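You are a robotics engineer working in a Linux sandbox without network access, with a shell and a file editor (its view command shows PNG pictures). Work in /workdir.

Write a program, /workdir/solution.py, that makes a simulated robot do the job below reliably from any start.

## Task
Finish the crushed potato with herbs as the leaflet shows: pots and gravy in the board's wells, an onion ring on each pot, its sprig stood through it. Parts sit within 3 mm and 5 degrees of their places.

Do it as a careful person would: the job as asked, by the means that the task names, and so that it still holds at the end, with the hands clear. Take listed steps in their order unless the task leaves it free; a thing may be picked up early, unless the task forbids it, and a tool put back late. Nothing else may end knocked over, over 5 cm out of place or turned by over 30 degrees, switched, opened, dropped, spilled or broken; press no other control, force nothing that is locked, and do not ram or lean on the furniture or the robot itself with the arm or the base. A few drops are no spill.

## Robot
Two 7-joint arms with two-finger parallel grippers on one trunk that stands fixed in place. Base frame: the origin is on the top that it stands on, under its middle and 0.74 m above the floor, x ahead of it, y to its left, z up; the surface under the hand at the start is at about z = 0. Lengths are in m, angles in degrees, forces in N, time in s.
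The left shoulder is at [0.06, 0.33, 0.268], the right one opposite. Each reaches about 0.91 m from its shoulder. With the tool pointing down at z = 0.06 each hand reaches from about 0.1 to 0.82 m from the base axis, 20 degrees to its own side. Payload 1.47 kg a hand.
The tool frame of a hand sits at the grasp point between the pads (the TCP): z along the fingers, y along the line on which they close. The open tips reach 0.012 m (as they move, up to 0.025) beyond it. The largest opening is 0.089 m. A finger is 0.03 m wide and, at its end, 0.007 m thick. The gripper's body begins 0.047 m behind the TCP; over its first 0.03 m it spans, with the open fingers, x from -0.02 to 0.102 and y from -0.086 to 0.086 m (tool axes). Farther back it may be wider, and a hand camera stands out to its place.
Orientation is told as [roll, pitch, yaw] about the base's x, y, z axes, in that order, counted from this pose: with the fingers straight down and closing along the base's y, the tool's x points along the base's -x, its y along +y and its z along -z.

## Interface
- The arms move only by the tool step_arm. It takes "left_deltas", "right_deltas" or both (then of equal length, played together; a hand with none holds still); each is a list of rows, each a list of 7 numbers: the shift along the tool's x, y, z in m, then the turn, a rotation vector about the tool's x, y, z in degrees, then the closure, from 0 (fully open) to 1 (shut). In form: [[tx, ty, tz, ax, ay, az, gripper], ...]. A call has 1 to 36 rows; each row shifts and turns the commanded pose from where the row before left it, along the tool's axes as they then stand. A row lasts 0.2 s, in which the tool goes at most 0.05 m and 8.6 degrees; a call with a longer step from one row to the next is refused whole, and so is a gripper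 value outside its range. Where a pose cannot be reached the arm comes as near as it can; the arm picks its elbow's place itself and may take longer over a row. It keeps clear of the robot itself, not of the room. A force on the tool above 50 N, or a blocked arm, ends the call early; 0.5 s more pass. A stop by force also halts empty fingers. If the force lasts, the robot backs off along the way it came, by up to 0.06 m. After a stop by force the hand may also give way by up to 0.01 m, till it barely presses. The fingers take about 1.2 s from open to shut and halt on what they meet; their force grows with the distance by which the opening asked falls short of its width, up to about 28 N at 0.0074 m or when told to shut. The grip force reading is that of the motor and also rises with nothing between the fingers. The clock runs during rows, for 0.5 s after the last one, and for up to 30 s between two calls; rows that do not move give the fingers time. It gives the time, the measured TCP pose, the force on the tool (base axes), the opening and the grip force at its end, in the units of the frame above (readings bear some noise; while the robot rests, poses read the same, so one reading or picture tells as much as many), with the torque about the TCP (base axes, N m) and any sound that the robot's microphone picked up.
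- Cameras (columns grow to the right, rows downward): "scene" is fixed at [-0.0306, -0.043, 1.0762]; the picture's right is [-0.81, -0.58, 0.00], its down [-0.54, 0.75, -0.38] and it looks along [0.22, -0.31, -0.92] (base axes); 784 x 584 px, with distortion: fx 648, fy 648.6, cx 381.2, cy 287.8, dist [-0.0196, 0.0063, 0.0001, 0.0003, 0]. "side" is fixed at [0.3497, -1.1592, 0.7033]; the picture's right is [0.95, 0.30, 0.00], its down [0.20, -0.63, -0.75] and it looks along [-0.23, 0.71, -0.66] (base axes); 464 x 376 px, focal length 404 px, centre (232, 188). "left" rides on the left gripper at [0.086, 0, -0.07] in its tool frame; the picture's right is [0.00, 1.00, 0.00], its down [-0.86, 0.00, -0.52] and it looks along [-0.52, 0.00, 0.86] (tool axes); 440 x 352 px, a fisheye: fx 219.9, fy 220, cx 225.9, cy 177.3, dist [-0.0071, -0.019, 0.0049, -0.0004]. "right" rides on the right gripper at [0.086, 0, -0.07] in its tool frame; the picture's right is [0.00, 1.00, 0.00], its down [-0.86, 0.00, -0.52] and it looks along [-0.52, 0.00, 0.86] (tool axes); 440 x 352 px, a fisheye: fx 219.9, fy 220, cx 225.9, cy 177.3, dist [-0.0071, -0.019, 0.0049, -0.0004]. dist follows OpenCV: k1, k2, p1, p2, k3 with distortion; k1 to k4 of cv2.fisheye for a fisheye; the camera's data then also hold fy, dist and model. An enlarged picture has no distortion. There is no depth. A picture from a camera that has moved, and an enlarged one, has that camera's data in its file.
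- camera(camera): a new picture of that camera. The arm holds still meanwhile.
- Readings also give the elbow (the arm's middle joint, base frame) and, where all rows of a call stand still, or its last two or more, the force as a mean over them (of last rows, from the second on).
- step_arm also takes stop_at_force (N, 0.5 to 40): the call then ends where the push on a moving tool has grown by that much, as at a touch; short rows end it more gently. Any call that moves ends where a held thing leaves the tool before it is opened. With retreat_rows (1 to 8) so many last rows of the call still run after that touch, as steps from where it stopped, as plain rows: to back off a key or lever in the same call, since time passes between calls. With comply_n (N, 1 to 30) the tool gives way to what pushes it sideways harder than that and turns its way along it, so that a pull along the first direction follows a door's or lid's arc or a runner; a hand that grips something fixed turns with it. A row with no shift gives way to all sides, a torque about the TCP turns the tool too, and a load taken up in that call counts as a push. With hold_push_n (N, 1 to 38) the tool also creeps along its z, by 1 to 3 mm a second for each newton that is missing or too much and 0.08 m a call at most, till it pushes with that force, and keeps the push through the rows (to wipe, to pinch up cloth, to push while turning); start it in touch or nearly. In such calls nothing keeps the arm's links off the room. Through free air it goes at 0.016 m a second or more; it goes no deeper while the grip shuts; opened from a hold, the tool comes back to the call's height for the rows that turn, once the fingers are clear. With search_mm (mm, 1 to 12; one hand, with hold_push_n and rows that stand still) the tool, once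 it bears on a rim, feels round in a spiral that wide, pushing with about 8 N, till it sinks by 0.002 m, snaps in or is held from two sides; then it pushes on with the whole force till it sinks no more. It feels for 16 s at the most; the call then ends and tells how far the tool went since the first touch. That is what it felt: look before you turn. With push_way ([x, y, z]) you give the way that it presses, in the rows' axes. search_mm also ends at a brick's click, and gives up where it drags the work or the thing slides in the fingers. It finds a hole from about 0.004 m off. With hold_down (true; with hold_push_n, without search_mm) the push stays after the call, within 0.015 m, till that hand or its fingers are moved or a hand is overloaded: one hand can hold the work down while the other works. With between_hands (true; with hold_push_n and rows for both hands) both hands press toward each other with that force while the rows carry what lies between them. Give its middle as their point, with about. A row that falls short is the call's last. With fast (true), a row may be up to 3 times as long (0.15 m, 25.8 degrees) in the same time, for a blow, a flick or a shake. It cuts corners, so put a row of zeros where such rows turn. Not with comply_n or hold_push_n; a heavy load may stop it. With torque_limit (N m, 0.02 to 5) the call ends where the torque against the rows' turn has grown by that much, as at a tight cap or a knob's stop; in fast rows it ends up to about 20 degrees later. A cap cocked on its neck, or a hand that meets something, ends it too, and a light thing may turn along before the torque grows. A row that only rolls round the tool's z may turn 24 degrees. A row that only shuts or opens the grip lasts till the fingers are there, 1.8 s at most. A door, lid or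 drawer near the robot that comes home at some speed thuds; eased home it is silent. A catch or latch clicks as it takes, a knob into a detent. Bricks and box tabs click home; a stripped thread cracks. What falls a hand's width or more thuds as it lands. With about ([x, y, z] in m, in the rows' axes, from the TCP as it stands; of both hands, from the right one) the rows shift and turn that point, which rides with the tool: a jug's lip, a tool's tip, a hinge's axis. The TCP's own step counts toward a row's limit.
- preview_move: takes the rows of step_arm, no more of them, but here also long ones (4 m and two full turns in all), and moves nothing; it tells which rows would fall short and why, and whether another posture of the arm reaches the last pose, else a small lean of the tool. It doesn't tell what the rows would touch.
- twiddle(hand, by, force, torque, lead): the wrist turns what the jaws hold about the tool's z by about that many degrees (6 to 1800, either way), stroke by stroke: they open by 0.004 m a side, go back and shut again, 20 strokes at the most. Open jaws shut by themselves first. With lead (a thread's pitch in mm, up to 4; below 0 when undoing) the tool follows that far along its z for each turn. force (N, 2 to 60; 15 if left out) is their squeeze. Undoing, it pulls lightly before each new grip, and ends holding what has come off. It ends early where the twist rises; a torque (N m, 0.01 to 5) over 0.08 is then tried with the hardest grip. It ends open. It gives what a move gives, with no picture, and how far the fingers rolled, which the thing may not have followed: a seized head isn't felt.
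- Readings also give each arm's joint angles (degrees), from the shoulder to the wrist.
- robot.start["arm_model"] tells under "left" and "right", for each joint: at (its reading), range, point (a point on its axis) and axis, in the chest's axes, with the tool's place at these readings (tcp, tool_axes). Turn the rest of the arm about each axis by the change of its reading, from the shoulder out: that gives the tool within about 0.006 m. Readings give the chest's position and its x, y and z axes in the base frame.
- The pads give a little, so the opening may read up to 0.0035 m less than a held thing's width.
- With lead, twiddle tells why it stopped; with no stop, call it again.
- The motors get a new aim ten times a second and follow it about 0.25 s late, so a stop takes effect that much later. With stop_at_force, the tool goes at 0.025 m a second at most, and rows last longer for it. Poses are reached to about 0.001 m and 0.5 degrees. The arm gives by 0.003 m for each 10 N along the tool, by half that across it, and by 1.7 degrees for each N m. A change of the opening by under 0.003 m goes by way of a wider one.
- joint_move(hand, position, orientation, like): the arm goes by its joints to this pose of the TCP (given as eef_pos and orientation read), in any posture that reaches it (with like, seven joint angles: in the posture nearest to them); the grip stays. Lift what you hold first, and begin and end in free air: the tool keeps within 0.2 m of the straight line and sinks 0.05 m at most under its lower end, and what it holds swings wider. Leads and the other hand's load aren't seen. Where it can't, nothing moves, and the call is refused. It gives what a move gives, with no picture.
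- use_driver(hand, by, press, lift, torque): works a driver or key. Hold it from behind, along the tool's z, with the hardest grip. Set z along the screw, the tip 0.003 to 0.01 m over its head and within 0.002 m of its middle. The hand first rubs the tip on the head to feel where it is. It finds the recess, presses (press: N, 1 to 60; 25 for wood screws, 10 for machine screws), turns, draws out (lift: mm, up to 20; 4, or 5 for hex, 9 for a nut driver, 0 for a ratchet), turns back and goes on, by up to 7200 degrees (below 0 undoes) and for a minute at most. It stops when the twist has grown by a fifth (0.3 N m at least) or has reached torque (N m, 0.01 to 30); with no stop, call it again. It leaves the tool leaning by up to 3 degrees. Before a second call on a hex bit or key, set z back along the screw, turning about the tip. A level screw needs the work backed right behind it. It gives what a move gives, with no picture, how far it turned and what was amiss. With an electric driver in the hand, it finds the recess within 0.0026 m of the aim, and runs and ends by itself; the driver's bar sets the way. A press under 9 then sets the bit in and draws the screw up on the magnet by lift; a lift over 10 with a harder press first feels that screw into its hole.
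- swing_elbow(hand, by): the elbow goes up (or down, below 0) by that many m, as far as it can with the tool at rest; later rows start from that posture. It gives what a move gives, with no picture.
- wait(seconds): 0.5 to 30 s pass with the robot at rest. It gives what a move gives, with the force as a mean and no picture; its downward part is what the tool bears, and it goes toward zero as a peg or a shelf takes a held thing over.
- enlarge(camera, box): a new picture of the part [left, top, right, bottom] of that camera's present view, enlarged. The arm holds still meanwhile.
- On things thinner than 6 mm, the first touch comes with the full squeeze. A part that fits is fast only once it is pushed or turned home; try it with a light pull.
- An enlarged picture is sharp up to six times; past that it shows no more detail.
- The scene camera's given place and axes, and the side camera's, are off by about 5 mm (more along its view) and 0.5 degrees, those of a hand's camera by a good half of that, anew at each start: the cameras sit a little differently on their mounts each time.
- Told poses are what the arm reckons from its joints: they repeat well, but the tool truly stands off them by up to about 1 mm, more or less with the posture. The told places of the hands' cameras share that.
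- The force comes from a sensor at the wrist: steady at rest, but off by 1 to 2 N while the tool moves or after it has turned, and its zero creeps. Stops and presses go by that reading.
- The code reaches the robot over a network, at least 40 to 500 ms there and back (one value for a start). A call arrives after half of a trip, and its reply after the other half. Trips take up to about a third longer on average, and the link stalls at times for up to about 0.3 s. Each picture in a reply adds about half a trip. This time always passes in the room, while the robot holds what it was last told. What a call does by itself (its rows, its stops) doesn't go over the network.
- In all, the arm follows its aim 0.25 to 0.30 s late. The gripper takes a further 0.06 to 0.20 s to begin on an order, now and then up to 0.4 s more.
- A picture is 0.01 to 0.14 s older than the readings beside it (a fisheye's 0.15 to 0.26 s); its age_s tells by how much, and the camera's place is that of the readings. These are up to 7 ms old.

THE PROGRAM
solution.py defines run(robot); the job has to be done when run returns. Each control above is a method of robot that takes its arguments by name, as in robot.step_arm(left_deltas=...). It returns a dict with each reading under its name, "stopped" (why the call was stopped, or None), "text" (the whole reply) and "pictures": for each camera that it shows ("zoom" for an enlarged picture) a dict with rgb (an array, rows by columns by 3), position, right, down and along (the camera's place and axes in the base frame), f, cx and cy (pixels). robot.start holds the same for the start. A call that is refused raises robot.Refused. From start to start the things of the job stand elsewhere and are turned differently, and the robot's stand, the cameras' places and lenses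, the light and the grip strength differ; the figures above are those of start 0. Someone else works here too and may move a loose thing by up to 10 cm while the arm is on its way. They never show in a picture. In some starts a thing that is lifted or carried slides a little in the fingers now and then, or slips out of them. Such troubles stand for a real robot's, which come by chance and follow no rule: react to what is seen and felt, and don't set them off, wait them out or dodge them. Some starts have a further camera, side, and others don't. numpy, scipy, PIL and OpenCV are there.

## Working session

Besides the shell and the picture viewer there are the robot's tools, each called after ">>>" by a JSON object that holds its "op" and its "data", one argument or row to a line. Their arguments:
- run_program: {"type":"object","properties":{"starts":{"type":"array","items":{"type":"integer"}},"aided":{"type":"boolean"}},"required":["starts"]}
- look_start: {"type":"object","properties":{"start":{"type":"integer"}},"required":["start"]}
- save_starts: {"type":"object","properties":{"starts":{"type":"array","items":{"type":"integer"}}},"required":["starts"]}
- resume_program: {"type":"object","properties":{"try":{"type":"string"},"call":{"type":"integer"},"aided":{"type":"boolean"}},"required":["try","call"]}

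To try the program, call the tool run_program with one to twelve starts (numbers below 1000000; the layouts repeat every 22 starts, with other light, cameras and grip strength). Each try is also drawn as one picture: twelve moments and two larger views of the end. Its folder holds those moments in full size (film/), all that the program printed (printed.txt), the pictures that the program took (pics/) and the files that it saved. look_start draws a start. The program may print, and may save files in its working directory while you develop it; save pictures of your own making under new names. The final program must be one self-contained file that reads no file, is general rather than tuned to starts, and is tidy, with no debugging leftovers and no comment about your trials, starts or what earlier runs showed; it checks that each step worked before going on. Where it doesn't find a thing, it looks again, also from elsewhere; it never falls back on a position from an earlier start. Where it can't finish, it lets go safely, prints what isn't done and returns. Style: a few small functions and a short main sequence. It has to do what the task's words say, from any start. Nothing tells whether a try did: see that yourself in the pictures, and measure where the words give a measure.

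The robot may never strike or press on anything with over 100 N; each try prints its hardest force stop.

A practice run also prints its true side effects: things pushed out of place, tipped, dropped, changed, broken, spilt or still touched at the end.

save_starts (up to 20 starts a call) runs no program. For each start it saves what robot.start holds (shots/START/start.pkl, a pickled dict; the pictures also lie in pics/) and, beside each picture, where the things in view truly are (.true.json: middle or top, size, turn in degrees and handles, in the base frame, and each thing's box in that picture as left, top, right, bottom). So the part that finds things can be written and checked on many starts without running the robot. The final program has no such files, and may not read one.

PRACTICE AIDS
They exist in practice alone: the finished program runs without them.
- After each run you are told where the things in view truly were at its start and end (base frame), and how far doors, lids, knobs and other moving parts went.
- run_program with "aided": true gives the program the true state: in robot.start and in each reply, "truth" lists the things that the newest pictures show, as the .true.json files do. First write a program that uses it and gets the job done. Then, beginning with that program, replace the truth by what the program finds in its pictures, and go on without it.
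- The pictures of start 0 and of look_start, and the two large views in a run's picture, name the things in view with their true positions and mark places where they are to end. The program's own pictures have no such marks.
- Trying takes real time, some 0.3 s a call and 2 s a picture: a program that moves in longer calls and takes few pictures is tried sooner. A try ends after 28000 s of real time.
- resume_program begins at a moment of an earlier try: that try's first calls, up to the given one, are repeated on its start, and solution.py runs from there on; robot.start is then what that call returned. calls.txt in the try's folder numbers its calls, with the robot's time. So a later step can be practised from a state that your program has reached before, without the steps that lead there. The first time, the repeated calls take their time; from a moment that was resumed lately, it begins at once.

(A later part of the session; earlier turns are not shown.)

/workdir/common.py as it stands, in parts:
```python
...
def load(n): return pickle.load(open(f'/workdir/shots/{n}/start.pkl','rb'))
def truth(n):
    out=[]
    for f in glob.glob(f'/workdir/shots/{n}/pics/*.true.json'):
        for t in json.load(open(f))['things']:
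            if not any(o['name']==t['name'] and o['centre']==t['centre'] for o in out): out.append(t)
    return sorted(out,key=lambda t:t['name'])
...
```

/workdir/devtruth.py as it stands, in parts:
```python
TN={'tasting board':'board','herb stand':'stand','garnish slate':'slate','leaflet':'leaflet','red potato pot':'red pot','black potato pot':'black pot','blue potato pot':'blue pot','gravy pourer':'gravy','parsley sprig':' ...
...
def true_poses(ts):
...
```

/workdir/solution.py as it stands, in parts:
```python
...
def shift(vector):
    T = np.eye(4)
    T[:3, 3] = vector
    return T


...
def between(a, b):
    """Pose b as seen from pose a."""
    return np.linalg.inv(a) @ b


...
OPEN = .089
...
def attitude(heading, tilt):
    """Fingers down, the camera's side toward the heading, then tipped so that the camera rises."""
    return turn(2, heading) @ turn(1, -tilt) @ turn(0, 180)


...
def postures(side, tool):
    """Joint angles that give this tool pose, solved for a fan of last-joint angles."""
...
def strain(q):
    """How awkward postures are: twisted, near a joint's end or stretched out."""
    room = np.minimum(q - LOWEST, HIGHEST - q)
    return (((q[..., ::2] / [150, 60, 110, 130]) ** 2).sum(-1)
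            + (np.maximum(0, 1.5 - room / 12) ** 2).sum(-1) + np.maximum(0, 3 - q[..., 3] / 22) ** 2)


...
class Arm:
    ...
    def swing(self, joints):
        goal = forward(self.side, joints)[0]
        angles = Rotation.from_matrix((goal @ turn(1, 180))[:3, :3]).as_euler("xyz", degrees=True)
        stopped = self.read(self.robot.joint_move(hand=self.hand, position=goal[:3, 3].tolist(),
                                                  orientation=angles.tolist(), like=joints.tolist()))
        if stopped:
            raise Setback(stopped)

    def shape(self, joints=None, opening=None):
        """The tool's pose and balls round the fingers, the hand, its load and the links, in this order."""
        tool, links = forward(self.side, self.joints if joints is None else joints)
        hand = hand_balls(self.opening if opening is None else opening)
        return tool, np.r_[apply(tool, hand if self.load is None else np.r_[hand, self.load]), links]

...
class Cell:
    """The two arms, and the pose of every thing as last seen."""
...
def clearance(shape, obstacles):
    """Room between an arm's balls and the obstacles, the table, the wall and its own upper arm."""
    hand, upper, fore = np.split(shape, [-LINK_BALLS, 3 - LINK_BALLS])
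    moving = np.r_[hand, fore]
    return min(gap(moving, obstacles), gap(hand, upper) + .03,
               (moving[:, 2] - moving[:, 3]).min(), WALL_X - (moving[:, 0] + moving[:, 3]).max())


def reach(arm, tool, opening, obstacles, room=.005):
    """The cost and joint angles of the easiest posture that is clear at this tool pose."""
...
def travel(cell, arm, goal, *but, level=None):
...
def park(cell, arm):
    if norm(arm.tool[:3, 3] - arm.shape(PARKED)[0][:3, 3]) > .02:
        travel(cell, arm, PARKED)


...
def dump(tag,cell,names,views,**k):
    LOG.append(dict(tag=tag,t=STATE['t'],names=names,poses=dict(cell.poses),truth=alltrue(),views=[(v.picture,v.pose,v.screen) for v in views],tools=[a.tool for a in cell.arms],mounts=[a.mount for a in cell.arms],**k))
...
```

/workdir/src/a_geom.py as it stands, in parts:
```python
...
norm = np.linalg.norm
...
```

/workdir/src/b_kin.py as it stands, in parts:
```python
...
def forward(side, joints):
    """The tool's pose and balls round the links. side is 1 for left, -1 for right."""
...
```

```bash
cd /workdir && cat src/h_job.py devtruth.py dev_aided.py common.py offline.py
```

```text
# ---------------------------------------------------------------- looking

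def snap(cell, arm, *names):
    """An enlarged view of these things from where the arm stands."""
    bodies = np.vstack([apply(cell.poses[n], KINDS[n].body) for n in names])
    view = arm.view(np.vstack([bodies[:, :3] + bodies[:, 3:] * d for d in np.r_[np.eye(3), -np.eye(3)]]))
    view.screen = np.r_[arm.shape()[1][:FINGER_BALLS + 4], cell.other(arm).shape()[1]]
    return view


def look(cell, arm, names, slant, before=None):
    """View things at a slant from above, and well to the side of an earlier view."""
    kind, pose = KINDS[names[0]], cell.poses[names[0]]
    point = apply(pose, (.03 if kind in SPRIGS else kind.hold) * Z)

    def dislike(direction):
        cost = ((np.degrees(np.arccos(direction[2])) - slant) / 14) ** 2
        if before:
            a, b = (unit(np.cross(pose[:3, 2], d)) for d in (direction, before.eye - point))
            cost += 5 * (a @ b) ** 4
        return cost

    travel(cell, arm, viewpoint(cell, arm, point, dislike, [*names, *(n for n in KINDS if KINDS[n] is RING)]))
    return snap(cell, arm, *names)


def two_views(cell, arm, *names):
    park(cell, cell.other(arm))
    slant = 58 if KINDS[names[0]] in SPRIGS and lean(cell.poses[names[0]]) < 35 else 26
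    first = look(cell, arm, names, slant)
    return [first, look(cell, arm, names, slant, first)]


def overview(cell, offset):
    """Wide views of the whole top, each arm going over its own half."""
    views = []
    for arm in cell.arms:
        park(cell, cell.other(arm))
        arm.grip(OPEN)
        for x, y, heading in [(.22, .66, 60), (.34, .45, 0), (.34, .2, 0), (.25, .04, -45)]:
            tool = shift([x + offset, arm.side * (y + offset), .29]) @ attitude(arm.side * heading, 10)
            q = postures(arm.side, tool)
            travel(cell, arm, q[strain(q).argmin()])
            views.append((arm, arm.view()))
            views[-1][1].screen = np.r_[TRUNK, arm.shape()[1], cell.other(arm).shape()[1]]
    return views


# ---------------------------------------------------------------- handling

def holds(arm, kind):
    return abs(arm.opening - kind.width) < .007


def pick(cell, name, move):
    arm, kind = move.arm, KINDS[name]
    park(cell, cell.other(arm))
    arm.grip(kind.width + .022)
    travel(cell, arm, move.pick)
    recheck(cell, name, [snap(cell, arm, name)])
    tool = cell.poses[name] @ move.grasp
    if arm.glide(tool, touch=3.5):
        if arm.tool[2, 3] > tool[2, 3] + .003:
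            raise Setback("the fingers met something on the way down")
        arm.rise(.003)
    recheck(cell, name, [snap(cell, arm, name)])
    arm.grip(0)
    if holds(arm, kind):
        arm.load = apply(np.linalg.inv(move.grasp), kind.body)
        arm.rise(HOVER)
    if not holds(arm, kind):
        raise Setback("it is not in the fingers")


def put(cell, name, move, base, at):
    arm, kind = move.arm, KINDS[name]
    travel(cell, arm, move.place, name, level=None if kind in SPRIGS else 12 + lean(cell.poses[name]))
    if not holds(arm, kind):
        raise Setback("it slipped out of the fingers")
    cell.poses[name] = arm.tool @ np.linalg.inv(move.grasp)
    arm.load = None
    goal = move.goal
    if base:
        sight_in_hand(cell, arm, name, base)
        goal = cell.poses[base] @ shift(at)
    if not kind.keyed:
        goal = shift(goal[:3, 3] - cell.poses[name][:3, 3]) @ pointed(cell.poses[name], goal[:3, 2])
    tool = goal @ between(cell.poses[name], arm.tool)
    for height in (.04, .03) if kind in SPRIGS else (.022, .016):
        arm.glide(shift(height * Z) @ tool)
    arm.glide(shift(-.004 * Z) @ tool, touch=3.5)
    if arm.tool[2, 3] > tool[2, 3] + .005:
        print("  high", name, arm.tool[2, 3] - tool[2, 3])
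    cell.poses[name] = goal
    arm.grip(kind.width + .018)
    arm.rise(HOVER)


TN={'tasting board':'board','herb stand':'stand','garnish slate':'slate','leaflet':'leaflet','red potato pot':'red pot','black potato pot':'black pot','blue potato pot':'blue pot','gravy pourer':'gravy','parsley sprig':'parsley','purple basil sprig':'basil','rosemary sprig':'rosemary','onion ring':'ring'}
def true_pose(t):
    T=shift(t['centre'])@turn(2,t['yaw'])
    n=TN[t['name']]
    if n=='leaflet': return T@shift([0,-.095,-.133])
    if t['tilt']>60: T=T@turn(0,t['tilt'])
    return T@shift([0,0,-t['size'][2]/2])
def true_poses(ts):
    out={};rings=['first ring','second ring','third ring']
    for t in ts:
        if t['name'] in TN:
            n=TN[t['name']]
            if n=='leaflet' and (abs(t['centre'][1])>.5): continue
            out[rings.pop(0) if n=='ring' else n]=true_pose(t)
    return out
import pickle,traceback
np.set_printoptions(precision=4,suppress=True,linewidth=200)
LOG=[];TRUE={};STATE={}
class Spy:
    def __init__(s,r): s.r=r;s.start=r.start;s.Refused=r.Refused;s.note(r.start)
    def note(s,r):
        if 'clock' in r: STATE['t']=r['clock']
        for n in {t['name'] for t in r.get('truth',[])}:
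            new=[t for t in r['truth'] if t['name']==n]
            if n=='onion ring' and len(new)<3: new+= sorted(TRUE.get(n,[]),key=lambda o:-min(norm(np.subtract(o['centre'],t['centre'])) for t in new))[:3-len(new)]
            TRUE[n]=new
    def __getattr__(s,k):
        def f(**kw):
            try: r=getattr(s.r,k)(**kw)
            except s.Refused as e: print('REFUSED',k,e,{a:np.round(b,3) if a!='hand' and a!='camera' else b for a,b in kw.items()}); raise
            s.note(r)
            if k=='joint_move':
                d=abs(np.array(r[kw['hand']+'_joint angles'])-kw['like']).max()
                if d>15: print('  posture differs',np.round(kw['like']),np.round(r[kw['hand']+'_joint angles']))
            if r['stopped'] and 'as was asked' not in r['stopped']: print('  STOP',r['clock'],r['stopped'])
            for a in r:
                if 'sound' in a or 'heard' in a: print('  SOUND',r['clock'],r[a])
            return r
        return f
def alltrue(): return [t for v in TRUE.values() for t in v]
def truly(cell,name):
    key='ring' if 'ring' in name else name
    return min((t for t in alltrue() if TN.get(t['name'])==key),key=lambda t:norm(t['centre']-cell.poses[name][:3,3]))
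def dump(tag,cell,names,views,**k):
    LOG.append(dict(tag=tag,t=STATE['t'],names=names,poses=dict(cell.poses),truth=alltrue(),views=[(v.picture,v.pose,v.screen) for v in views],tools=[a.tool for a in cell.arms],mounts=[a.mount for a in cell.arms],**k))
def from_truth(cell,name):
    t=truly(cell,name)
    if t['tilt']>60 and t['tilt']<120 or KINDS[name].keyed: cell.poses[name]=true_pose(t)
    else:
        T=cell.poses[name].copy();T[:3,3]=t['centre']-T[:3,2]*t['size'][2]/2;cell.poses[name]=T
def recheck(cell,name,views):
    dump('recheck',cell,[name],views);old=cell.poses[name];from_truth(cell,name)
    if norm(old[:3,3]-cell.poses[name][:3,3])>.005: raise Setback('moved')
def sight_in_hand(cell,arm,name,base):
    views=[snap(cell,arm,name),snap(cell,arm,base)]
    if KINDS[name] in SPRIGS: views.append(look(cell,cell.other(arm),[name,base],55,views[0]))
    dump('hand',cell,[name,base],views,hand=arm.hand);old=cell.poses[name];from_truth(cell,name);from_truth(cell,base)
    print('  in hand',np.round(1e3*(cell.poses[name][:3,3]-old[:3,3])@arm.tool[:3,:3],1),truly(cell,name)['tilt'],arm.opening)
_view=Arm.view
def _v(self,points=None):
    v=_view(self,points);v.picture['hand']=self.hand;return v
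Arm.view=_v
def main(robot):
    cell=Cell(robot)
    views=overview(cell,0);dump('survey',cell,[],[v for a,v in views])
    cell.poses=true_poses(alltrue())
    for name,kind,base,at in STEPS:
        for k in range(4):
            move=None
            try:
                from_truth(cell,name);goal=cell.poses[base]@shift(at)
                move=choose_move(cell,name,goal,base)
                print(STATE['t'],name,move.arm.hand,round(move.cost,1),'direct' if move.goal is goal else 'stopover')
                dump('inspect',cell,[name],two_views(cell,move.arm,name))
                pick(cell,name,move)
                put(cell,name,move,base if move.goal is goal else None,at)
                if move.goal is goal:
                    dump('verify',cell,[name,base],two_views(cell,move.arm,*[name,base][:1+(base!='board')]))
                    from_truth(cell,name);print('  off',np.round(1e3*(cell.poses[name][:3,3]-goal[:3,3]),1),truly(cell,name)['tilt']);break
            except (Setback,robot.Refused) as e:
                print('  setback',STATE['t'],e,{k:v for k,v in truly(cell,name).items() if k in('centre','tilt')})
                if move: move.arm.grip(kind.width+.022);move.arm.load=None;move.arm.rise(.07)
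def run(robot):
    try: main(Spy(robot))
    except Exception: print(traceback.format_exc())
    pickle.dump(LOG,open('log.pkl','wb'));print(' '*2100)
import pickle,json,glob,numpy as np,cv2
def load(n): return pickle.load(open(f'/workdir/shots/{n}/start.pkl','rb'))
def truth(n):
    out=[]
    for f in glob.glob(f'/workdir/shots/{n}/pics/*.true.json'):
        for t in json.load(open(f))['things']:
            if not any(o['name']==t['name'] and o['centre']==t['centre'] for o in out): out.append(t)
    return sorted(out,key=lambda t:t['name'])
def save(name,rgb): cv2.imwrite(name,np.ascontiguousarray(rgb[...,::-1]))
def grid(ims,nc):
    h=max(i.shape[0] for i in ims);w=max(i.shape[1] for i in ims)
    nr=(len(ims)+nc-1)//nc
    o=np.zeros((nr*h,nc*w,3),np.uint8)
    for k,i in enumerate(ims): o[k//nc*h:k//nc*h+i.shape[0],k%nc*w:k%nc*w+i.shape[1]]=i
    return o
def project(p,X):
    d=np.asarray(X,float)-p['position']; x=d@p['right'];y=d@p['down'];z=d@p['along']
    k=p.get('dist'); m=p.get('model')
    if m=='fisheye':
        r=np.hypot(x,y)+1e-12; t=np.arctan2(r,z); t2=t*t
        s=t*(1+t2*(k[0]+t2*(k[1]+t2*(k[2]+t2*k[3]))))/r; a=x*s;b=y*s
    else:
        a=x/z;b=y/z
        if m:
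            r2=a*a+b*b; s=1+r2*(k[0]+r2*(k[1]+r2*k[4]))
            a,b=a*s+2*k[2]*a*b+k[3]*(r2+2*a*a), b*s+k[2]*(r2+2*b*b)+2*k[3]*a*b
    return np.stack([a*p['f']+p['cx'],b*p.get('fy',p['f'])+p['cy']],-1)
def sample(p,X,i=cv2.INTER_CUBIC):
    uv=project(p,X).astype('f4'); return cv2.remap(p['rgb'],uv[...,0],uv[...,1],i)
from common import *
import time,sys
np.set_printoptions(precision=3,suppress=True,linewidth=170)
exec(''.join(open(f).read() for f in sorted(glob.glob('/workdir/src/*.py')))+open('/workdir/devtruth.py').read())
class Fake:
    def __init__(s,n): s.start=load(n)
    def camera(s,camera): return s.start
def fake_cell(n):
    c=Cell(Fake(n)); c.poses=true_poses(truth(n))
    if n+22<40:
        for k,v in true_poses(truth(n+22)).items(): c.poses.setdefault(k,v)
    return c
```

View /workdir/start0/pics/000_scene.png

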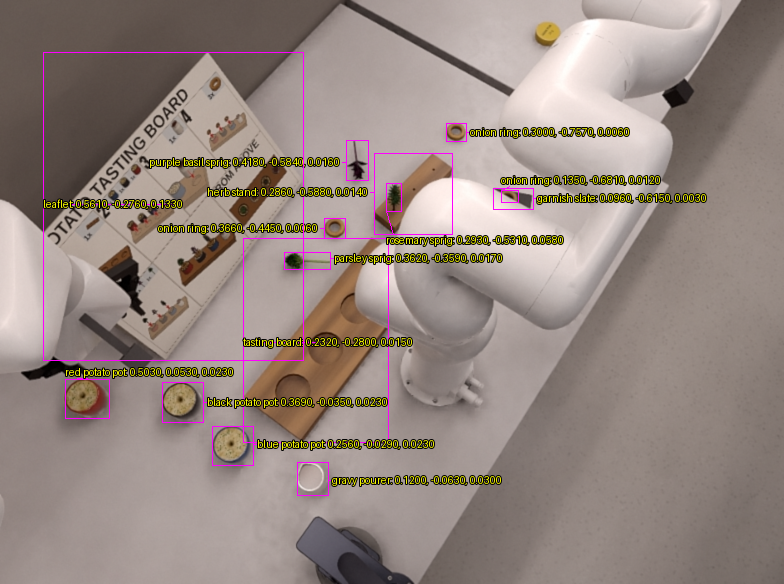

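```bash
cd /workdir && ls runs/009_start2 runs/009_start5 && cut -c1-220 runs/009_start5/printed.txt | head -90; ls runs/009_start5/film
```

```text
runs/009_start2:
calls.txt
film
film.png
log.pkl
pics
printed.txt
solution.py

runs/009_start5:
calls.txt
film
film.png
log.pkl
pics
printed.txt
solution.py
32.5 red pot right 1.7 direct
  in hand [-0.4  0.2  1.1] 1 0.054
  off [-0.7  0.1  0.5] 0
75.9 black pot left 0.9 direct
  setback 93.9 moved {'centre': [0.581, 0.02, 0.023], 'tilt': 0}
97.0 black pot left 0.9 direct
REFUSED joint_move it found no way there; nothing moved {'hand': 'left', 'position': array([ 0.232, -0.372,  0.13 ]), 'orientation': array([-0., 10., 70.]), 'like': array([ 71.669,  52.266,   5.414,  57.704,   1.679,  61
  setback 121.5 it found no way there; nothing moved {'centre': [0.419, -0.161, 0.122], 'tilt': 4}
  SOUND 124.1 thud
125.6 black pot left 0.9 direct
REFUSED joint_move it found no way there; nothing moved {'hand': 'left', 'position': array([ 0.232, -0.372,  0.13 ]), 'orientation': array([-0., 10., 70.]), 'like': array([ 71.669,  52.266,   5.414,  57.704,   1.679,  61
  setback 149.0 it found no way there; nothing moved {'centre': [0.321, -0.211, 0.129], 'tilt': 2}
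  SOUND 151.1 thud
152.7 black pot right 1.2 direct
  posture differs [-42.  -0.   4. 106.   1.  72.  -8.] [-20.  -1. -19. 106.   1.  72.  -8.]
  in hand [ 0.1 -0.4 -0.9] 0 0.0559
  off [-1.1 -0.5  0.5] 0
199.6 blue pot left 0.6 direct
REFUSED joint_move it found no way there; nothing moved {'hand': 'left', 'position': array([ 0.215, -0.283,  0.128]), 'orientation': array([  0.,   0., 100.]), 'like': array([67.82 , 37.489, 10.837, 81.427, -7.461, 61.78
  setback 226.2 it found no way there; nothing moved {'centre': [0.233, 0.013, 0.092], 'tilt': 0}
230.0 blue pot left 0.6 direct
REFUSED joint_move it found no way there; nothing moved {'hand': 'left', 'position': array([ 0.215, -0.283,  0.128]), 'orientation': array([  0.,   0., 100.]), 'like': array([67.82 , 37.489, 10.837, 81.427, -7.461, 61.78
  setback 249.8 it found no way there; nothing moved {'centre': [0.24, -0.003, 0.092], 'tilt': 0}
253.5 blue pot left 0.6 direct
REFUSED joint_move it found no way there; nothing moved {'hand': 'left', 'position': array([ 0.215, -0.283,  0.128]), 'orientation': array([  0.,   0., 100.]), 'like': array([67.82 , 37.489, 10.837, 81.427, -7.461, 61.78
  setback 273.5 it found no way there; nothing moved {'centre': [0.241, -0.002, 0.093], 'tilt': 0}
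277.2 blue pot left 0.6 direct
REFUSED joint_move it found no way there; nothing moved {'hand': 'left', 'position': array([ 0.215, -0.283,  0.128]), 'orientation': array([  0.,   0., 100.]), 'like': array([67.82 , 37.489, 10.837, 81.427, -7.461, 61.78
  setback 298.0 it found no way there; nothing moved {'centre': [0.241, -0.002, 0.092], 'tilt': 0}
301.3 gravy right 1.5 direct
  in hand [0.4 0.7 1.3] 0 0.0439
  off [-1.7  0.1  0.5] 0
346.7 first ring right 1.2 direct
  in hand [ 0.4  0.1 -1. ] 0 0.0364
  off [-0.  -0.  -0.5] 0
383.1 second ring right 2.0 direct
  in hand [-0.1 -0.3 -0.7] 0 0.036
  off [-0.   0.  -0.5] 0
421.6 third ring right 2.0 direct
  in hand [ 1.1  0.9 -0.7] 0 0.0355
  off [-1.   2.  -0.5] 0
461.9 parsley right 3.8 direct
REFUSED joint_move it found no way there; nothing moved {'hand': 'right', 'position': array([ 0.457, -0.495,  0.148]), 'orientation': array([-36.325,  30.367,  72.715]), 'like': array([-13.853,   6.656,  20.96 , 149.108,
  setback 486.0 it found no way there; nothing moved {'centre': [0.45, -0.407, 0.114], 'tilt': 58}
  setback 489.5 no way to take hold of it {'centre': [0.467, -0.419, 0.027], 'tilt': 120}
  setback 489.5 no way to take hold of it {'centre': [0.467, -0.419, 0.027], 'tilt': 120}
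  setback 489.5 no way to take hold of it {'centre': [0.467, -0.419, 0.027], 'tilt': 120}
489.5 basil right 2.3 direct
REFUSED joint_move it found no way there; nothing moved {'hand': 'right', 'position': array([ 0.458, -0.544,  0.204]), 'orientation': array([-33.852,  28.578, 109.384]), 'like': array([-34.305, -16.772,  12.895, 151.722,
  setback 545.0 it found no way there; nothing moved {'centre': [0.246, -0.635, 0.141], 'tilt': 90}
  SOUND 547.2 thud
548.7 basil right 2.8 direct
  setback 568.9 it is not in the fingers {'centre': [0.184, -0.635, 0.016], 'tilt': 90}
572.6 basil right 2.8 direct
  setback 591.3 it is not in the fingers {'centre': [0.184, -0.635, 0.016], 'tilt': 90}
594.8 basil right 2.8 direct
  setback 613.4 it is not in the fingers {'centre': [0.184, -0.635, 0.016], 'tilt': 90}
617.0 rosemary right 0.5 direct
  in hand [ 0.6 -0.6  0.9] 1 0.0228
  off [ 4.  1. -1.] 7
                                                                                                                                                                                                                            
00_0s.png
01_26s.png
02_55s.png
03_92s.png
04_119s.png
05_149s.png
06_190s.png
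07_246s.png
08_309s.png
09_429s.png
10_549s.png
11_672s.png
```

View /workdir/runs/009_start2/film.png

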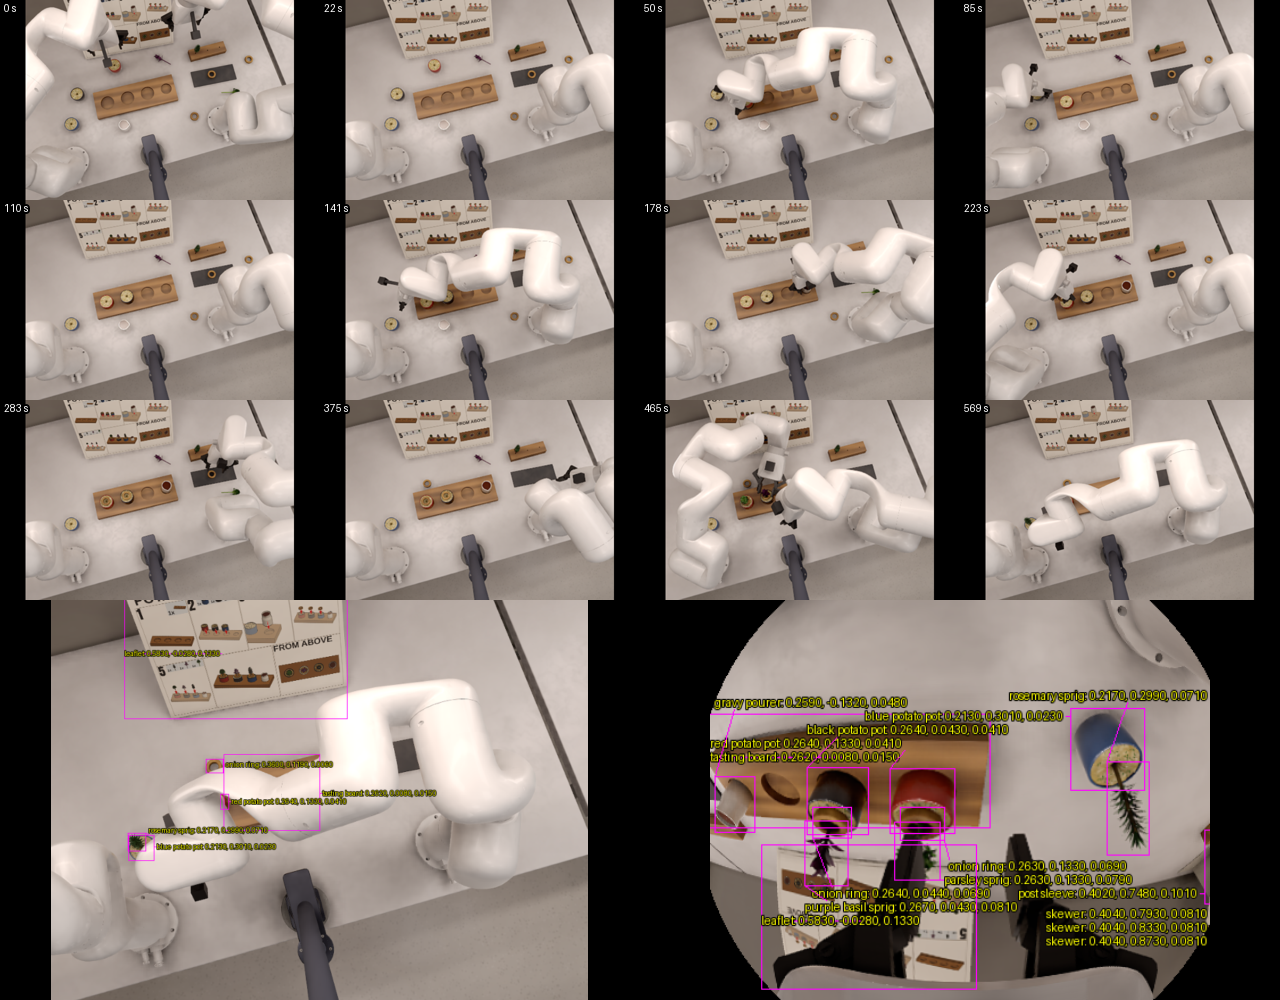

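```bash
cd /workdir && cut -c1-260 runs/009_start2/printed.txt | head -60; python -c "
import pickle
L=pickle.load(open('runs/009_start2/log.pkl','rb'))
print([(l['tag'],l['names'],len(l['views'])) for l in L][:12], len(L))
print(L[0]['truth'][:3])
"; head -5 runs/009_start2/calls.txt; cat shots/0/pics/000_scene.true.json | head -c 1500
```

```text
29.5 red pot right 0.4 direct
  in hand [-0.1 -0.6  0.4] 0 0.056
  off [-0.2  0.   0.5] 0
60.0 black pot left 0.5 direct
  in hand [0.8 0.5 1.1] 0 0.0539
  off [1.4 0.  0.5] 0
104.1 blue pot right 0.7 direct
REFUSED joint_move it found no way there; nothing moved {'hand': 'right', 'position': array([0.213, 0.301, 0.113]), 'orientation': array([  0.,  10., -85.]), 'like': array([ 67.922,  35.089,   9.381,  90.671,  -2.82 ,  45.203, -18.   ])}
  setback 123.2 it found no way there; nothing moved {'centre': [0.213, 0.301, 0.023], 'tilt': 0}
125.7 blue pot right 0.7 direct
REFUSED joint_move it found no way there; nothing moved {'hand': 'right', 'position': array([0.213, 0.301, 0.113]), 'orientation': array([  0.,  10., -85.]), 'like': array([ 67.922,  35.089,   9.381,  90.671,  -2.82 ,  45.203, -18.   ])}
  setback 132.7 it found no way there; nothing moved {'centre': [0.213, 0.301, 0.023], 'tilt': 0}
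135.1 blue pot right 0.7 direct
REFUSED joint_move it found no way there; nothing moved {'hand': 'right', 'position': array([0.213, 0.301, 0.113]), 'orientation': array([  0.,  10., -85.]), 'like': array([ 67.922,  35.089,   9.381,  90.671,  -2.82 ,  45.203, -18.   ])}
  setback 141.8 it found no way there; nothing moved {'centre': [0.213, 0.301, 0.023], 'tilt': 0}
144.2 blue pot right 0.7 direct
REFUSED joint_move it found no way there; nothing moved {'hand': 'right', 'position': array([0.213, 0.301, 0.113]), 'orientation': array([  0.,  10., -85.]), 'like': array([ 67.922,  35.089,   9.381,  90.671,  -2.82 ,  45.203, -18.   ])}
  setback 150.9 it found no way there; nothing moved {'centre': [0.213, 0.301, 0.023], 'tilt': 0}
153.5 gravy right 0.7 direct
  in hand [ 0.8 -0.   0.5] 0 0.0444
  off [-0.6 -0.   0.5] 0
183.5 first ring left 2.6 direct
  in hand [ 1.1  0.  -1.1] 0 0.0347
  off [-1.  -0.  -0.5] 0
233.3 second ring right 0.9 direct
  in hand [0.5 0.5 0. ] 0 0.036
  off [-1.   0.  -0.5] 0
273.7 third ring right 1.9 direct
REFUSED joint_move it found no way there; nothing moved {'hand': 'right', 'position': array([0.213, 0.301, 0.143]), 'orientation': array([   0.,  -10., -145.]), 'like': array([72.019, 49.356,  3.891, 57.116,  3.464, 81.317, 39.   ])}
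  setback 296.8 it found no way there; nothing moved {'centre': [0.263, 0.043, 0.069], 'tilt': 0}
  SOUND 298.4 thud
300.6 third ring right 1.1 direct
REFUSED joint_move it found no way there; nothing moved {'hand': 'right', 'position': array([0.213, 0.301, 0.141]), 'orientation': array([   0.,    0., -100.]), 'like': array([69.845, 40.557,  9.647, 73.989, -6.849, 66.009,  0.   ])}
  setback 318.3 it found no way there; nothing moved {'centre': [0.263, 0.042, 0.139], 'tilt': 0}
321.1 third ring right 1.1 direct
REFUSED joint_move it found no way there; nothing moved {'hand': 'right', 'position': array([0.213, 0.301, 0.141]), 'orientation': array([   0.,    0., -100.]), 'like': array([69.845, 40.557,  9.647, 73.989, -6.849, 66.009,  0.   ])}
  setback 338.1 it found no way there; nothing moved {'centre': [0.264, 0.042, 0.139], 'tilt': 0}
340.9 third ring right 1.1 direct
REFUSED joint_move it found no way there; nothing moved {'hand': 'right', 'position': array([0.213, 0.301, 0.141]), 'orientation': array([   0.,    0., -100.]), 'like': array([69.845, 40.557,  9.647, 73.989, -6.849, 66.009,  0.   ])}
  setback 357.7 it found no way there; nothing moved {'centre': [0.264, 0.045, 0.14], 'tilt': 0}
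360.6 parsley right 1.5 direct
  in hand [-0.7  0.7 -0.2] 0 0.0347
  off [-1.   0.  -0.5] 0
413.1 basil left 1.7 direct
  posture differs [ 26.   1.  30. 135.  -1.  44.  -3.] [  6.   2.  50. 135.  -2.  44.  -2.]
  in hand [-1.4 -0.2 -0.2] 0 0.0329
  off [ 3.   0.  -0.5] 4
480.7 rosemary right 0.6 direct
REFUSED joint_move it found no way there; nothing moved {'hand': 'right', 'position': array([0.213, 0.301, 0.183]), 'orientation': array([  0.,  10., -85.]), 'like': array([ 67.438,  30.416,  10.182,  86.184,  -2.294,  54.348, -18.   ])}
  setback 515.2 it found no way there; nothing moved {'centre': [0.44, -0.011, 0.176], 'tilt': 3}
  SOUND 516.7 thud
518.1 rosemary right 1.4 direct
  in hand [-0.  -0.1  2.3] 0 0.0227
  off [ 4. -2. -1.] 6
                                                                                                                                                                                                                                                                    
[('survey', [], 8), ('inspect', ['red pot'], 2), ('recheck', ['red pot'], 1), ('recheck', ['red pot'], 1), ('hand', ['red pot', 'board'], 2), ('verify', ['red pot', 'board'], 2), ('inspect', ['black pot'], 2), ('recheck', ['black pot'], 1), ('recheck', ['black pot'], 1), ('hand', ['black pot', 'board'], 2), ('verify', ['black pot', 'board'], 2), ('inspect', ['blue pot'], 2)] 60
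[{'name': 'rosemary sprig', 'centre': [0.385, -0.309, 0.058], 'size': [0.023, 0.022, 0.103], 'yaw': -90.0, 'tilt': 1, 'foot_top_z': [0.006, 0.109]}, {'name': 'onion ring', 'centre': [0.11, -0.22, 0.006], 'size': [0.037, 0.035, 0.012], 'yaw': -119.0, 'tilt': 0, 'foot_top_z': [0.0, 0.012]}, {'name': 'onion ring', 'centre': [0.298, -0.544, 0.006], 'size': [0.037, 0.035, 0.012], 'yaw': 86.0, 'tilt': 0, 'foot_top_z': [0.0, 0.012]}]
1 0.1 s camera
2 0.2 s camera
3 2.1 s joint_move
4 4.0 s joint_move
5 5.9 s joint_move
{"time_s": 0.0, "things": [{"name": "tasting board", "centre": [0.232, -0.28, 0.015], "size": [0.36, 0.12, 0.03], "yaw": -90.0, "tilt": 0, "foot_top_z": [0.0, 0.03], "box": [243, 238, 388, 442]}, {"name": "red potato pot", "centre": [0.503, 0.053, 0.023], "size": [0.056, 0.056, 0.045], "yaw": -98.0, "tilt": 0, "foot_top_z": [0.0, 0.045], "box": [65, 379, 109, 418]}, {"name": "onion ring", "centre": [0.135, -0.681, 0.012], "size": [0.037, 0.035, 0.012], "yaw": -45.0, "tilt": 0, "foot_top_z": [0.006, 0.018], "box": [501, 190, 518, 202]}, {"name": "parsley sprig", "centre": [0.362, -0.359, 0.017], "size": [0.035, 0.033, 0.082], "yaw": 123.0, "tilt": 90, "foot_top_z": [0.0, 0.033], "box": [284, 252, 330, 269]}, {"name": "black potato pot", "centre": [0.369, -0.035, 0.023], "size": [0.056, 0.056, 0.045], "yaw": -87.0, "tilt": 0, "foot_top_z": [0.0, 0.045], "box": [162, 382, 203, 422]}, {"name": "onion ring", "centre": [0.3, -0.757, 0.006], "size": [0.037, 0.035, 0.012], "yaw": -36.0, "tilt": 0, "foot_top_z": [0.0, 0.012], "box": [446, 123, 466, 141]}, {"name": "purple basil sprig", "centre": [0.418, -0.584, 0.016], "size": [0.033, 0.032, 0.086], "yaw": -137.0, "tilt": 90, "foot_top_z": [0.0, 0.032], "box": [346, 140, 368, 180]}, {"name": "blue potato pot", "centre": [0.256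, -0.029, 0.023], "size": [0.056, 0.056, 0.045], "yaw": -78.0, "tilt": 0, "foot_top_z": [0.0, 0.045], "box": [212, 426, 253, 465]}, {"name": "onion ring", "centre": [0.366, -0.445, 0.006], "size": [0.037, 0.035, 
```

```bash
cd /workdir && cat > exp2.py <<'EOF'
import pickle,traceback
def run(robot):
    rng=np.random.default_rng(1);R=[]
    cell=Cell(robot);cell.poses=true_poses(robot.start['truth'])
    L,Rr=cell.arms
    try:
        park(cell,Rr);park(cell,L)
        def trial(arm,N,centre,rmin,rmax,amin,amax):
            n=0
            obstacles=cell.obstacles(arm)
            tries=0
            while n<N and tries<20000:
                tries+=1
                a=np.radians(rng.uniform(amin,amax));r=rng.uniform(rmin,rmax)
                tool=shift([centre[0]+r*np.cos(a),centre[1]+r*np.sin(a),rng.uniform(.08,.24)])@attitude(rng.uniform(0,360),rng.choice([0,0,-20,20,-45,45,-60]))
                c,q=reach(arm,tool,OPEN,obstacles,room=.01)
                if c>4 or abs(q-arm.joints)[:6].max()>100: continue
                if min(clearance(arm.shape(p)[1],obstacles) for p in np.linspace(arm.joints,q,20)[1:])<.008: continue
                q0=arm.joints.copy();why=None
                try: arm.swing(q)
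                except (robot.Refused,Setback) as e: why=str(e)
                pv=None
                if why:
                    s=between(arm.tool,tool);row=[*s[:3,3],*Rotation.from_matrix(s[:3,:3]).as_rotvec(degrees=True),0.]
                    try: pv=robot.preview_move(**{arm.hand+'_deltas':[list(map(float,row))]})['text']
                    except robot.Refused as e: pv=str(e)
                R.append((arm.side,q0,q,arm.joints.copy(),why,pv));n+=1
        trial(L,220,(.06,.33),.13,.5,-10,100)
        park(cell,L)
        q=postures(-1,shift([.3,.2,.24])@attitude(60,0));travel(cell,Rr,q[strain(q).argmin()])
        trial(Rr,120,(.06,.33),.13,.3,-75,10)
    except Exception: print(traceback.format_exc())
    pickle.dump(R,open('moves.pkl','wb'));print(len(R),sum(r[4] is not None for r in R))
EOF
cat src/*.py devtruth.py exp2.py > solution.py
```

```text
(no output)
```

>>> {"op": "run_program", "data": {
  "starts": [0],
  "aided": true
}}

```text
start 0: the program ran to its end; ended at 972 s after 373 calls; force stops 2, the hardest at 60 N; side effects: sp rack tipped; sp sleeve tipped; sp skewer0 tipped; sp skewer1 tipped; sp skewer2 tipped; sp skewer3 tipped; picture: runs/010_start0/film.png
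truly, at the start (base frame, m): tasting board middle [0.232, -0.28, 0.015], turned -90.0 degrees; red potato pot middle [0.503, 0.053, 0.023], turned -98.0 degrees; onion ring middle [0.135, -0.681, 0.012], turned -45.0 degrees; parsley sprig middle [0.362, -0.359, 0.017], turned 123.0 degrees; black potato pot middle [0.369, -0.035, 0.023], turned -87.0 degrees; onion ring middle [0.3, -0.757, 0.006], turned -36.0 degrees; purple basil sprig middle [0.418, -0.584, 0.016], turned -137.0 degrees; blue potato pot middle [0.256, -0.029, 0.023], turned -78.0 degrees; onion ring middle [0.366, -0.445, 0.006], turned -33.0 degrees; rosemary sprig middle [0.293, -0.531, 0.058], turned -96.0 degrees; gravy pourer middle [0.12, -0.063, 0.03], turned 67.0 degrees; garnish slate middle [0.096, -0.615, 0.003], turned -66.0 degrees; leaflet middle [0.561, -0.276, 0.133], turned -86.0 degrees; herb stand middle [0.286, -0.588, 0.014], turned -96.0 degrees
truly, at the end (base frame, m): tasting board middle [0.232, -0.28, 0.015], turned -90.0 degrees; red potato pot middle [0.503, 0.053, 0.023], turned -98.0 degrees; onion ring middle [0.135, -0.681, 0.012], turned -45.0 degrees; parsley sprig middle [0.362, -0.359, 0.017], turned 123.0 degrees; black potato pot middle [0.369, -0.035, 0.023], turned -87.0 degrees; onion ring middle [0.3, -0.757, 0.006], turned -36.0 degrees; purple basil sprig middle [0.418, -0.584, 0.016], turned -137.0 degrees; blue potato pot middle [0.256, -0.029, 0.023], turned -78.0 degrees; onion ring middle [0.366, -0.445, 0.006], turned -33.0 degrees; rosemary sprig middle [0.293, -0.531, 0.058], turned -96.0 degrees; gravy pourer middle [0.12, -0.063, 0.03], turned 67.0 degrees; post sleeve middle [0.183, 0.486, 0.018], turned 31.0 degrees; skewer stand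 middle [0.298, 0.491, 0.03], turned -134.0 degrees; skewer middle [0.234, 0.506, 0.018], turned -137.0 degrees; skewer middle [0.263, 0.531, 0.019], turned -135.0 degrees; steel cross middle [0.224, 0.625, 0.009], turned -82.0 degrees
340 23
```

```bash
cd /workdir && cat > t.py <<'EOF'
from offline import *
for n in range(22):
    ts=truth(n)+(truth(n+22) if n+22<40 else [])
    job=np.array([t['centre'] for t in ts if t['name'] in TN and not(t['name']=='leaflet')])
    seen=set();o=[]
    for t in ts:
        if (t['name'] not in TN or t['name']=='leaflet' and abs(t['centre'][1])>.5):
            k=(t['name'],round(t['centre'][0],1),round(t['centre'][1],1))
            if k in seen: continue
            seen.add(k)
            d=norm(job[:,:2]-t['centre'][:2],axis=1).min()-max(t['size'][:2])/2
            if d<.45 or abs(t['centre'][1])<.85: o.append(f"{t['name']}({t['centre'][0]:.2f},{t['centre'][1]:.2f}) top{t['foot_top_z'][1]:.2f} d{d:.2f}")
    print(n,f"y {job[:,1].min():.2f}..{job[:,1].max():.2f}",'; '.join(o))
R=pickle.load(open('runs/010_start0/moves.pkl','rb'))
for s,q0,q,q1,why,pv in R:
    if why: print(s,q0.round(),q.round(),forward(s,q)[0][:3,3],why[:40],'|',(pv or '')[:160].replace('\n',' '))
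EOF
python t.py
```

```text
0 y -0.76..0.05 gravy stock box(0.18,-1.07) top0.02 d0.30; sea salt box(0.08,-1.08) top0.02 d0.36
1 y -0.70..0.02 
2 y -0.54..0.30 
3 y -0.40..0.39 
4 y -0.31..0.48 
5 y -0.79..0.01 
6 y -0.71..0.16 sea salt box(0.13,-1.03) top0.02 d0.32
7 y -0.30..0.60 
8 y -0.80..0.08 
9 y -0.24..0.54 post sleeve(0.40,0.90) top0.17 d0.39; steel cross(0.27,1.02) top0.02 d0.43
10 y -0.35..0.48 
11 y -0.33..0.42 herb rub tin(0.33,-0.63) top0.02 d0.28
12 y -0.59..0.23 gravy stock box(0.18,-0.97) top0.02 d0.37; herb rub tin(0.28,-0.98) top0.02 d0.36; sea salt box(0.08,-0.98) top0.02 d0.38
13 y -0.41..0.49 
14 y -0.59..0.06 sea salt box(0.13,-1.03) top0.02 d0.41
15 y -0.37..0.44 
16 y -0.61..0.26 gravy stock box(0.23,-0.93) top0.02 d0.29; herb rub tin(0.33,-0.93) top0.02 d0.34; sea salt box(0.13,-0.94) top0.02 d0.29
17 y -0.48..0.36 
18 y -0.43..0.38 
19 y -0.48..0.41 
20 y -0.73..-0.02 
21 y -0.30..0.58 
1 [-120.   42.   52.  102.   -3.   86. -136.] [-67.  39.  -6.  82.   7. 104.   3.] [0.216 0.741 0.125] stopped (left hand): the force on the to | every row is in reach
1 [-75.  38.   3.  88.   6. 100. -21.] [-92.  21.  -4. 117.  51.  65.  45.] [0.157 0.807 0.104] stopped (left hand): the force on the to | every row is in reach
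1 [-48. -11. -10. 140.  -2.  51.  55.] [ -34. -101.  -27.  167.  -44.  100. -132.] [0.048 0.534 0.238] it found no way there; nothing moved | every row is in reach
1 [-10.  57. -70.  75.  23. 116. 136.] [-23.  50.  -1.  70.   4. 120.   3.] [0.45  0.485 0.12 ] stopped (left hand): the arm was blocked | every row is in reach
1 [-28. -28.  -6. 162.   8.  28. -26.] [ -12. -100.  -33.  162.  -36.  114.  -90.] [0.082 0.478 0.212] it found no way there; nothing moved | every row is in reach
1 [-21.  24.  10. 128. 158. -73.  -9.] [ -2. -25. -41. 158. 156. -44.  48.] [0.154 0.471 0.106] it found no way there; nothing moved | every row is in reach
1 [ -65.  -36.  -20.  168.   11.   49. -106.] [ -30.  -57.  -23.  168.   19.   92. -123.] [0.211 0.326 0.205] it found no way there; nothing moved | every row is in reach
-1 [ 70.   9.  11. 157.  19. -32.  -8.] [78. 24. -2. 96.  1. 59. 99.] [0.192 0.233 0.159] it found no way there; nothing moved | right hand would fall short: row 1 (row 1: the arm would meet the other arm; short by 0.015 m and 12.0 degrees; no clear posture reaches the last pose from here
-1 [ 58.  19.   8. 123.  -2.  18.  -5.] [ 73.  29.   4.  91. -25.  64. -75.] [0.272 0.227 0.161] it found no way there; nothing moved | right hand would fall short: row 1 (row 1: the arm would meet the other arm; short by 0.007 m and 10.0 degrees; no clear posture reaches the last pose from here
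-1 [ 52.  31.  15. 125. -24. -20.   4.] [ 59.  21.  15. 115.  16.  32. -57.] [0.197 0.235 0.122] it found no way there; nothing moved | right hand would fall short: row 1 (row 1: the arm would meet the other arm; short by 0.02 m and 12.0 degrees; no clear posture reaches the last pose from here;
-1 [ 44.  57.  17.  46.  26. 124.  48.] [  58.   57.   26.   39.    9.  121. -135.] [0.17  0.199 0.225] it found no way there; nothing moved | right hand would fall short: row 1 (row 1: the arm would meet the other arm; short by 0.015 m and 25.0 degrees; no clear posture reaches the last pose from here
-1 [ 44.  57.  17.  46.  26. 124.  48.] [ 75.  16.   2.  94.  -1.  69. 120.] [0.19  0.211 0.239] it found no way there; nothing moved | right hand would fall short: row 1 (row 1: the arm would meet the other arm; short by 0.004 m and 4.0 degrees; no clear posture reaches the last pose from here;
-1 [ 44.  57.  17.  46.  26. 124.  48.] [  67.   36.   13.   76.  -27.   57. -120.] [0.267 0.331 0.202] it found no way there; nothing moved | right hand would fall short: row 1 (row 1: the arm would meet the other arm; short by 0.044 m and 41.0 degrees; no clear posture reaches the last pose from here
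-1 [ 37.  15.  19. 120.  58.  46.  66.] [68. 24.  7. 98. 19. 63. 72.] [0.148 0.229 0.159] it found no way there; nothing moved | every row is in reach
-1 [69. 25.  4. 95. 20. 65. 73.] [ 74.  50.   4.  53.  -0. 137.   3.] [0.16  0.092 0.223] it found no way there; nothing moved | right hand would fall short: row 1 (row 1: the arm would meet the other arm; short by 0.153 m and 91.0 degrees; no clear posture reaches the last pose from here
-1 [ 34.  -4.  27. 138. -78.   3.  84.] [ 77.  37.  -2.  75.   1.  69. 114.] [0.212 0.292 0.174] it found no way there; nothing moved | right hand would fall short: row 1 (row 1: the arm would meet the other arm; short by 0.06 m and 41.0 degrees; no clear posture reaches the last pose from here;
-1 [ 55.  32.  18.  87. -11.  62. -89.] [  24.   43.   65.   93.  -55.   55. -135.] [0.266 0.291 0.196] it found no way there; nothing moved | right hand would fall short: row 1 (row 1: the arm would meet the other arm; short by 0.018 m and 20.0 degrees; no clear posture reaches the last pose from here
-1 [ 79.  21.   1. 115.  -0.  44.  66.] [ 76.  25.   1.  97.  -0.  58. 108.] [0.195 0.233 0.148] it found no way there; nothing moved | right hand would fall short: row 1 (row 1: the arm would meet the other arm; short by 0.045 m and 22.0 degrees; no clear posture reaches the last pose from here
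-1 [ 56.  -4.  23. 123.   2.  61.  59.] [67. 16.  8. 95. -2. 69. 45.] [0.21  0.204 0.237] it found no way there; nothing moved | right hand would fall short: row 1 (row 1: the arm would meet the other arm; short by 0.02 m and 2.0 degrees; no clear posture reaches the last pose from here; 
-1 [  42.   28.   23.  101.   45.   47. -102.] [ 63. -12.  16. 132.   4.  60.  30.] [0.13  0.067 0.212] it found no way there; nothing moved | every row is in reach
-1 [ 54.   9.  23. 106.  -4.  65. -54.] [ 79.  10.   8. 125. -22.  58. 135.] [0.149 0.093 0.113] it found no way there; nothing moved | every row is in reach
-1 [ 66.  14.  12. 106.  -4.  80.  -0.] [ 75.  15.   2. 107. -21.  47.  60.] [0.231 0.233 0.207] it found no way there; nothing moved | right hand would fall short: row 1 (row 1: the arm would meet the other arm; short by 0.029 m and 12.0 degrees; no clear posture reaches the last pose from here
-1 [58. 28.  8. 93. 52. 46. 87.] [62. 26.  7. 94. 51. 45. 90.] [0.215 0.329 0.23 ] it found no way there; nothing moved | right hand would fall short: row 1 (row 1: the arm would meet the other arm; short by 0.02 m and 1.0 degrees; no clear posture reaches the last pose from here)
```

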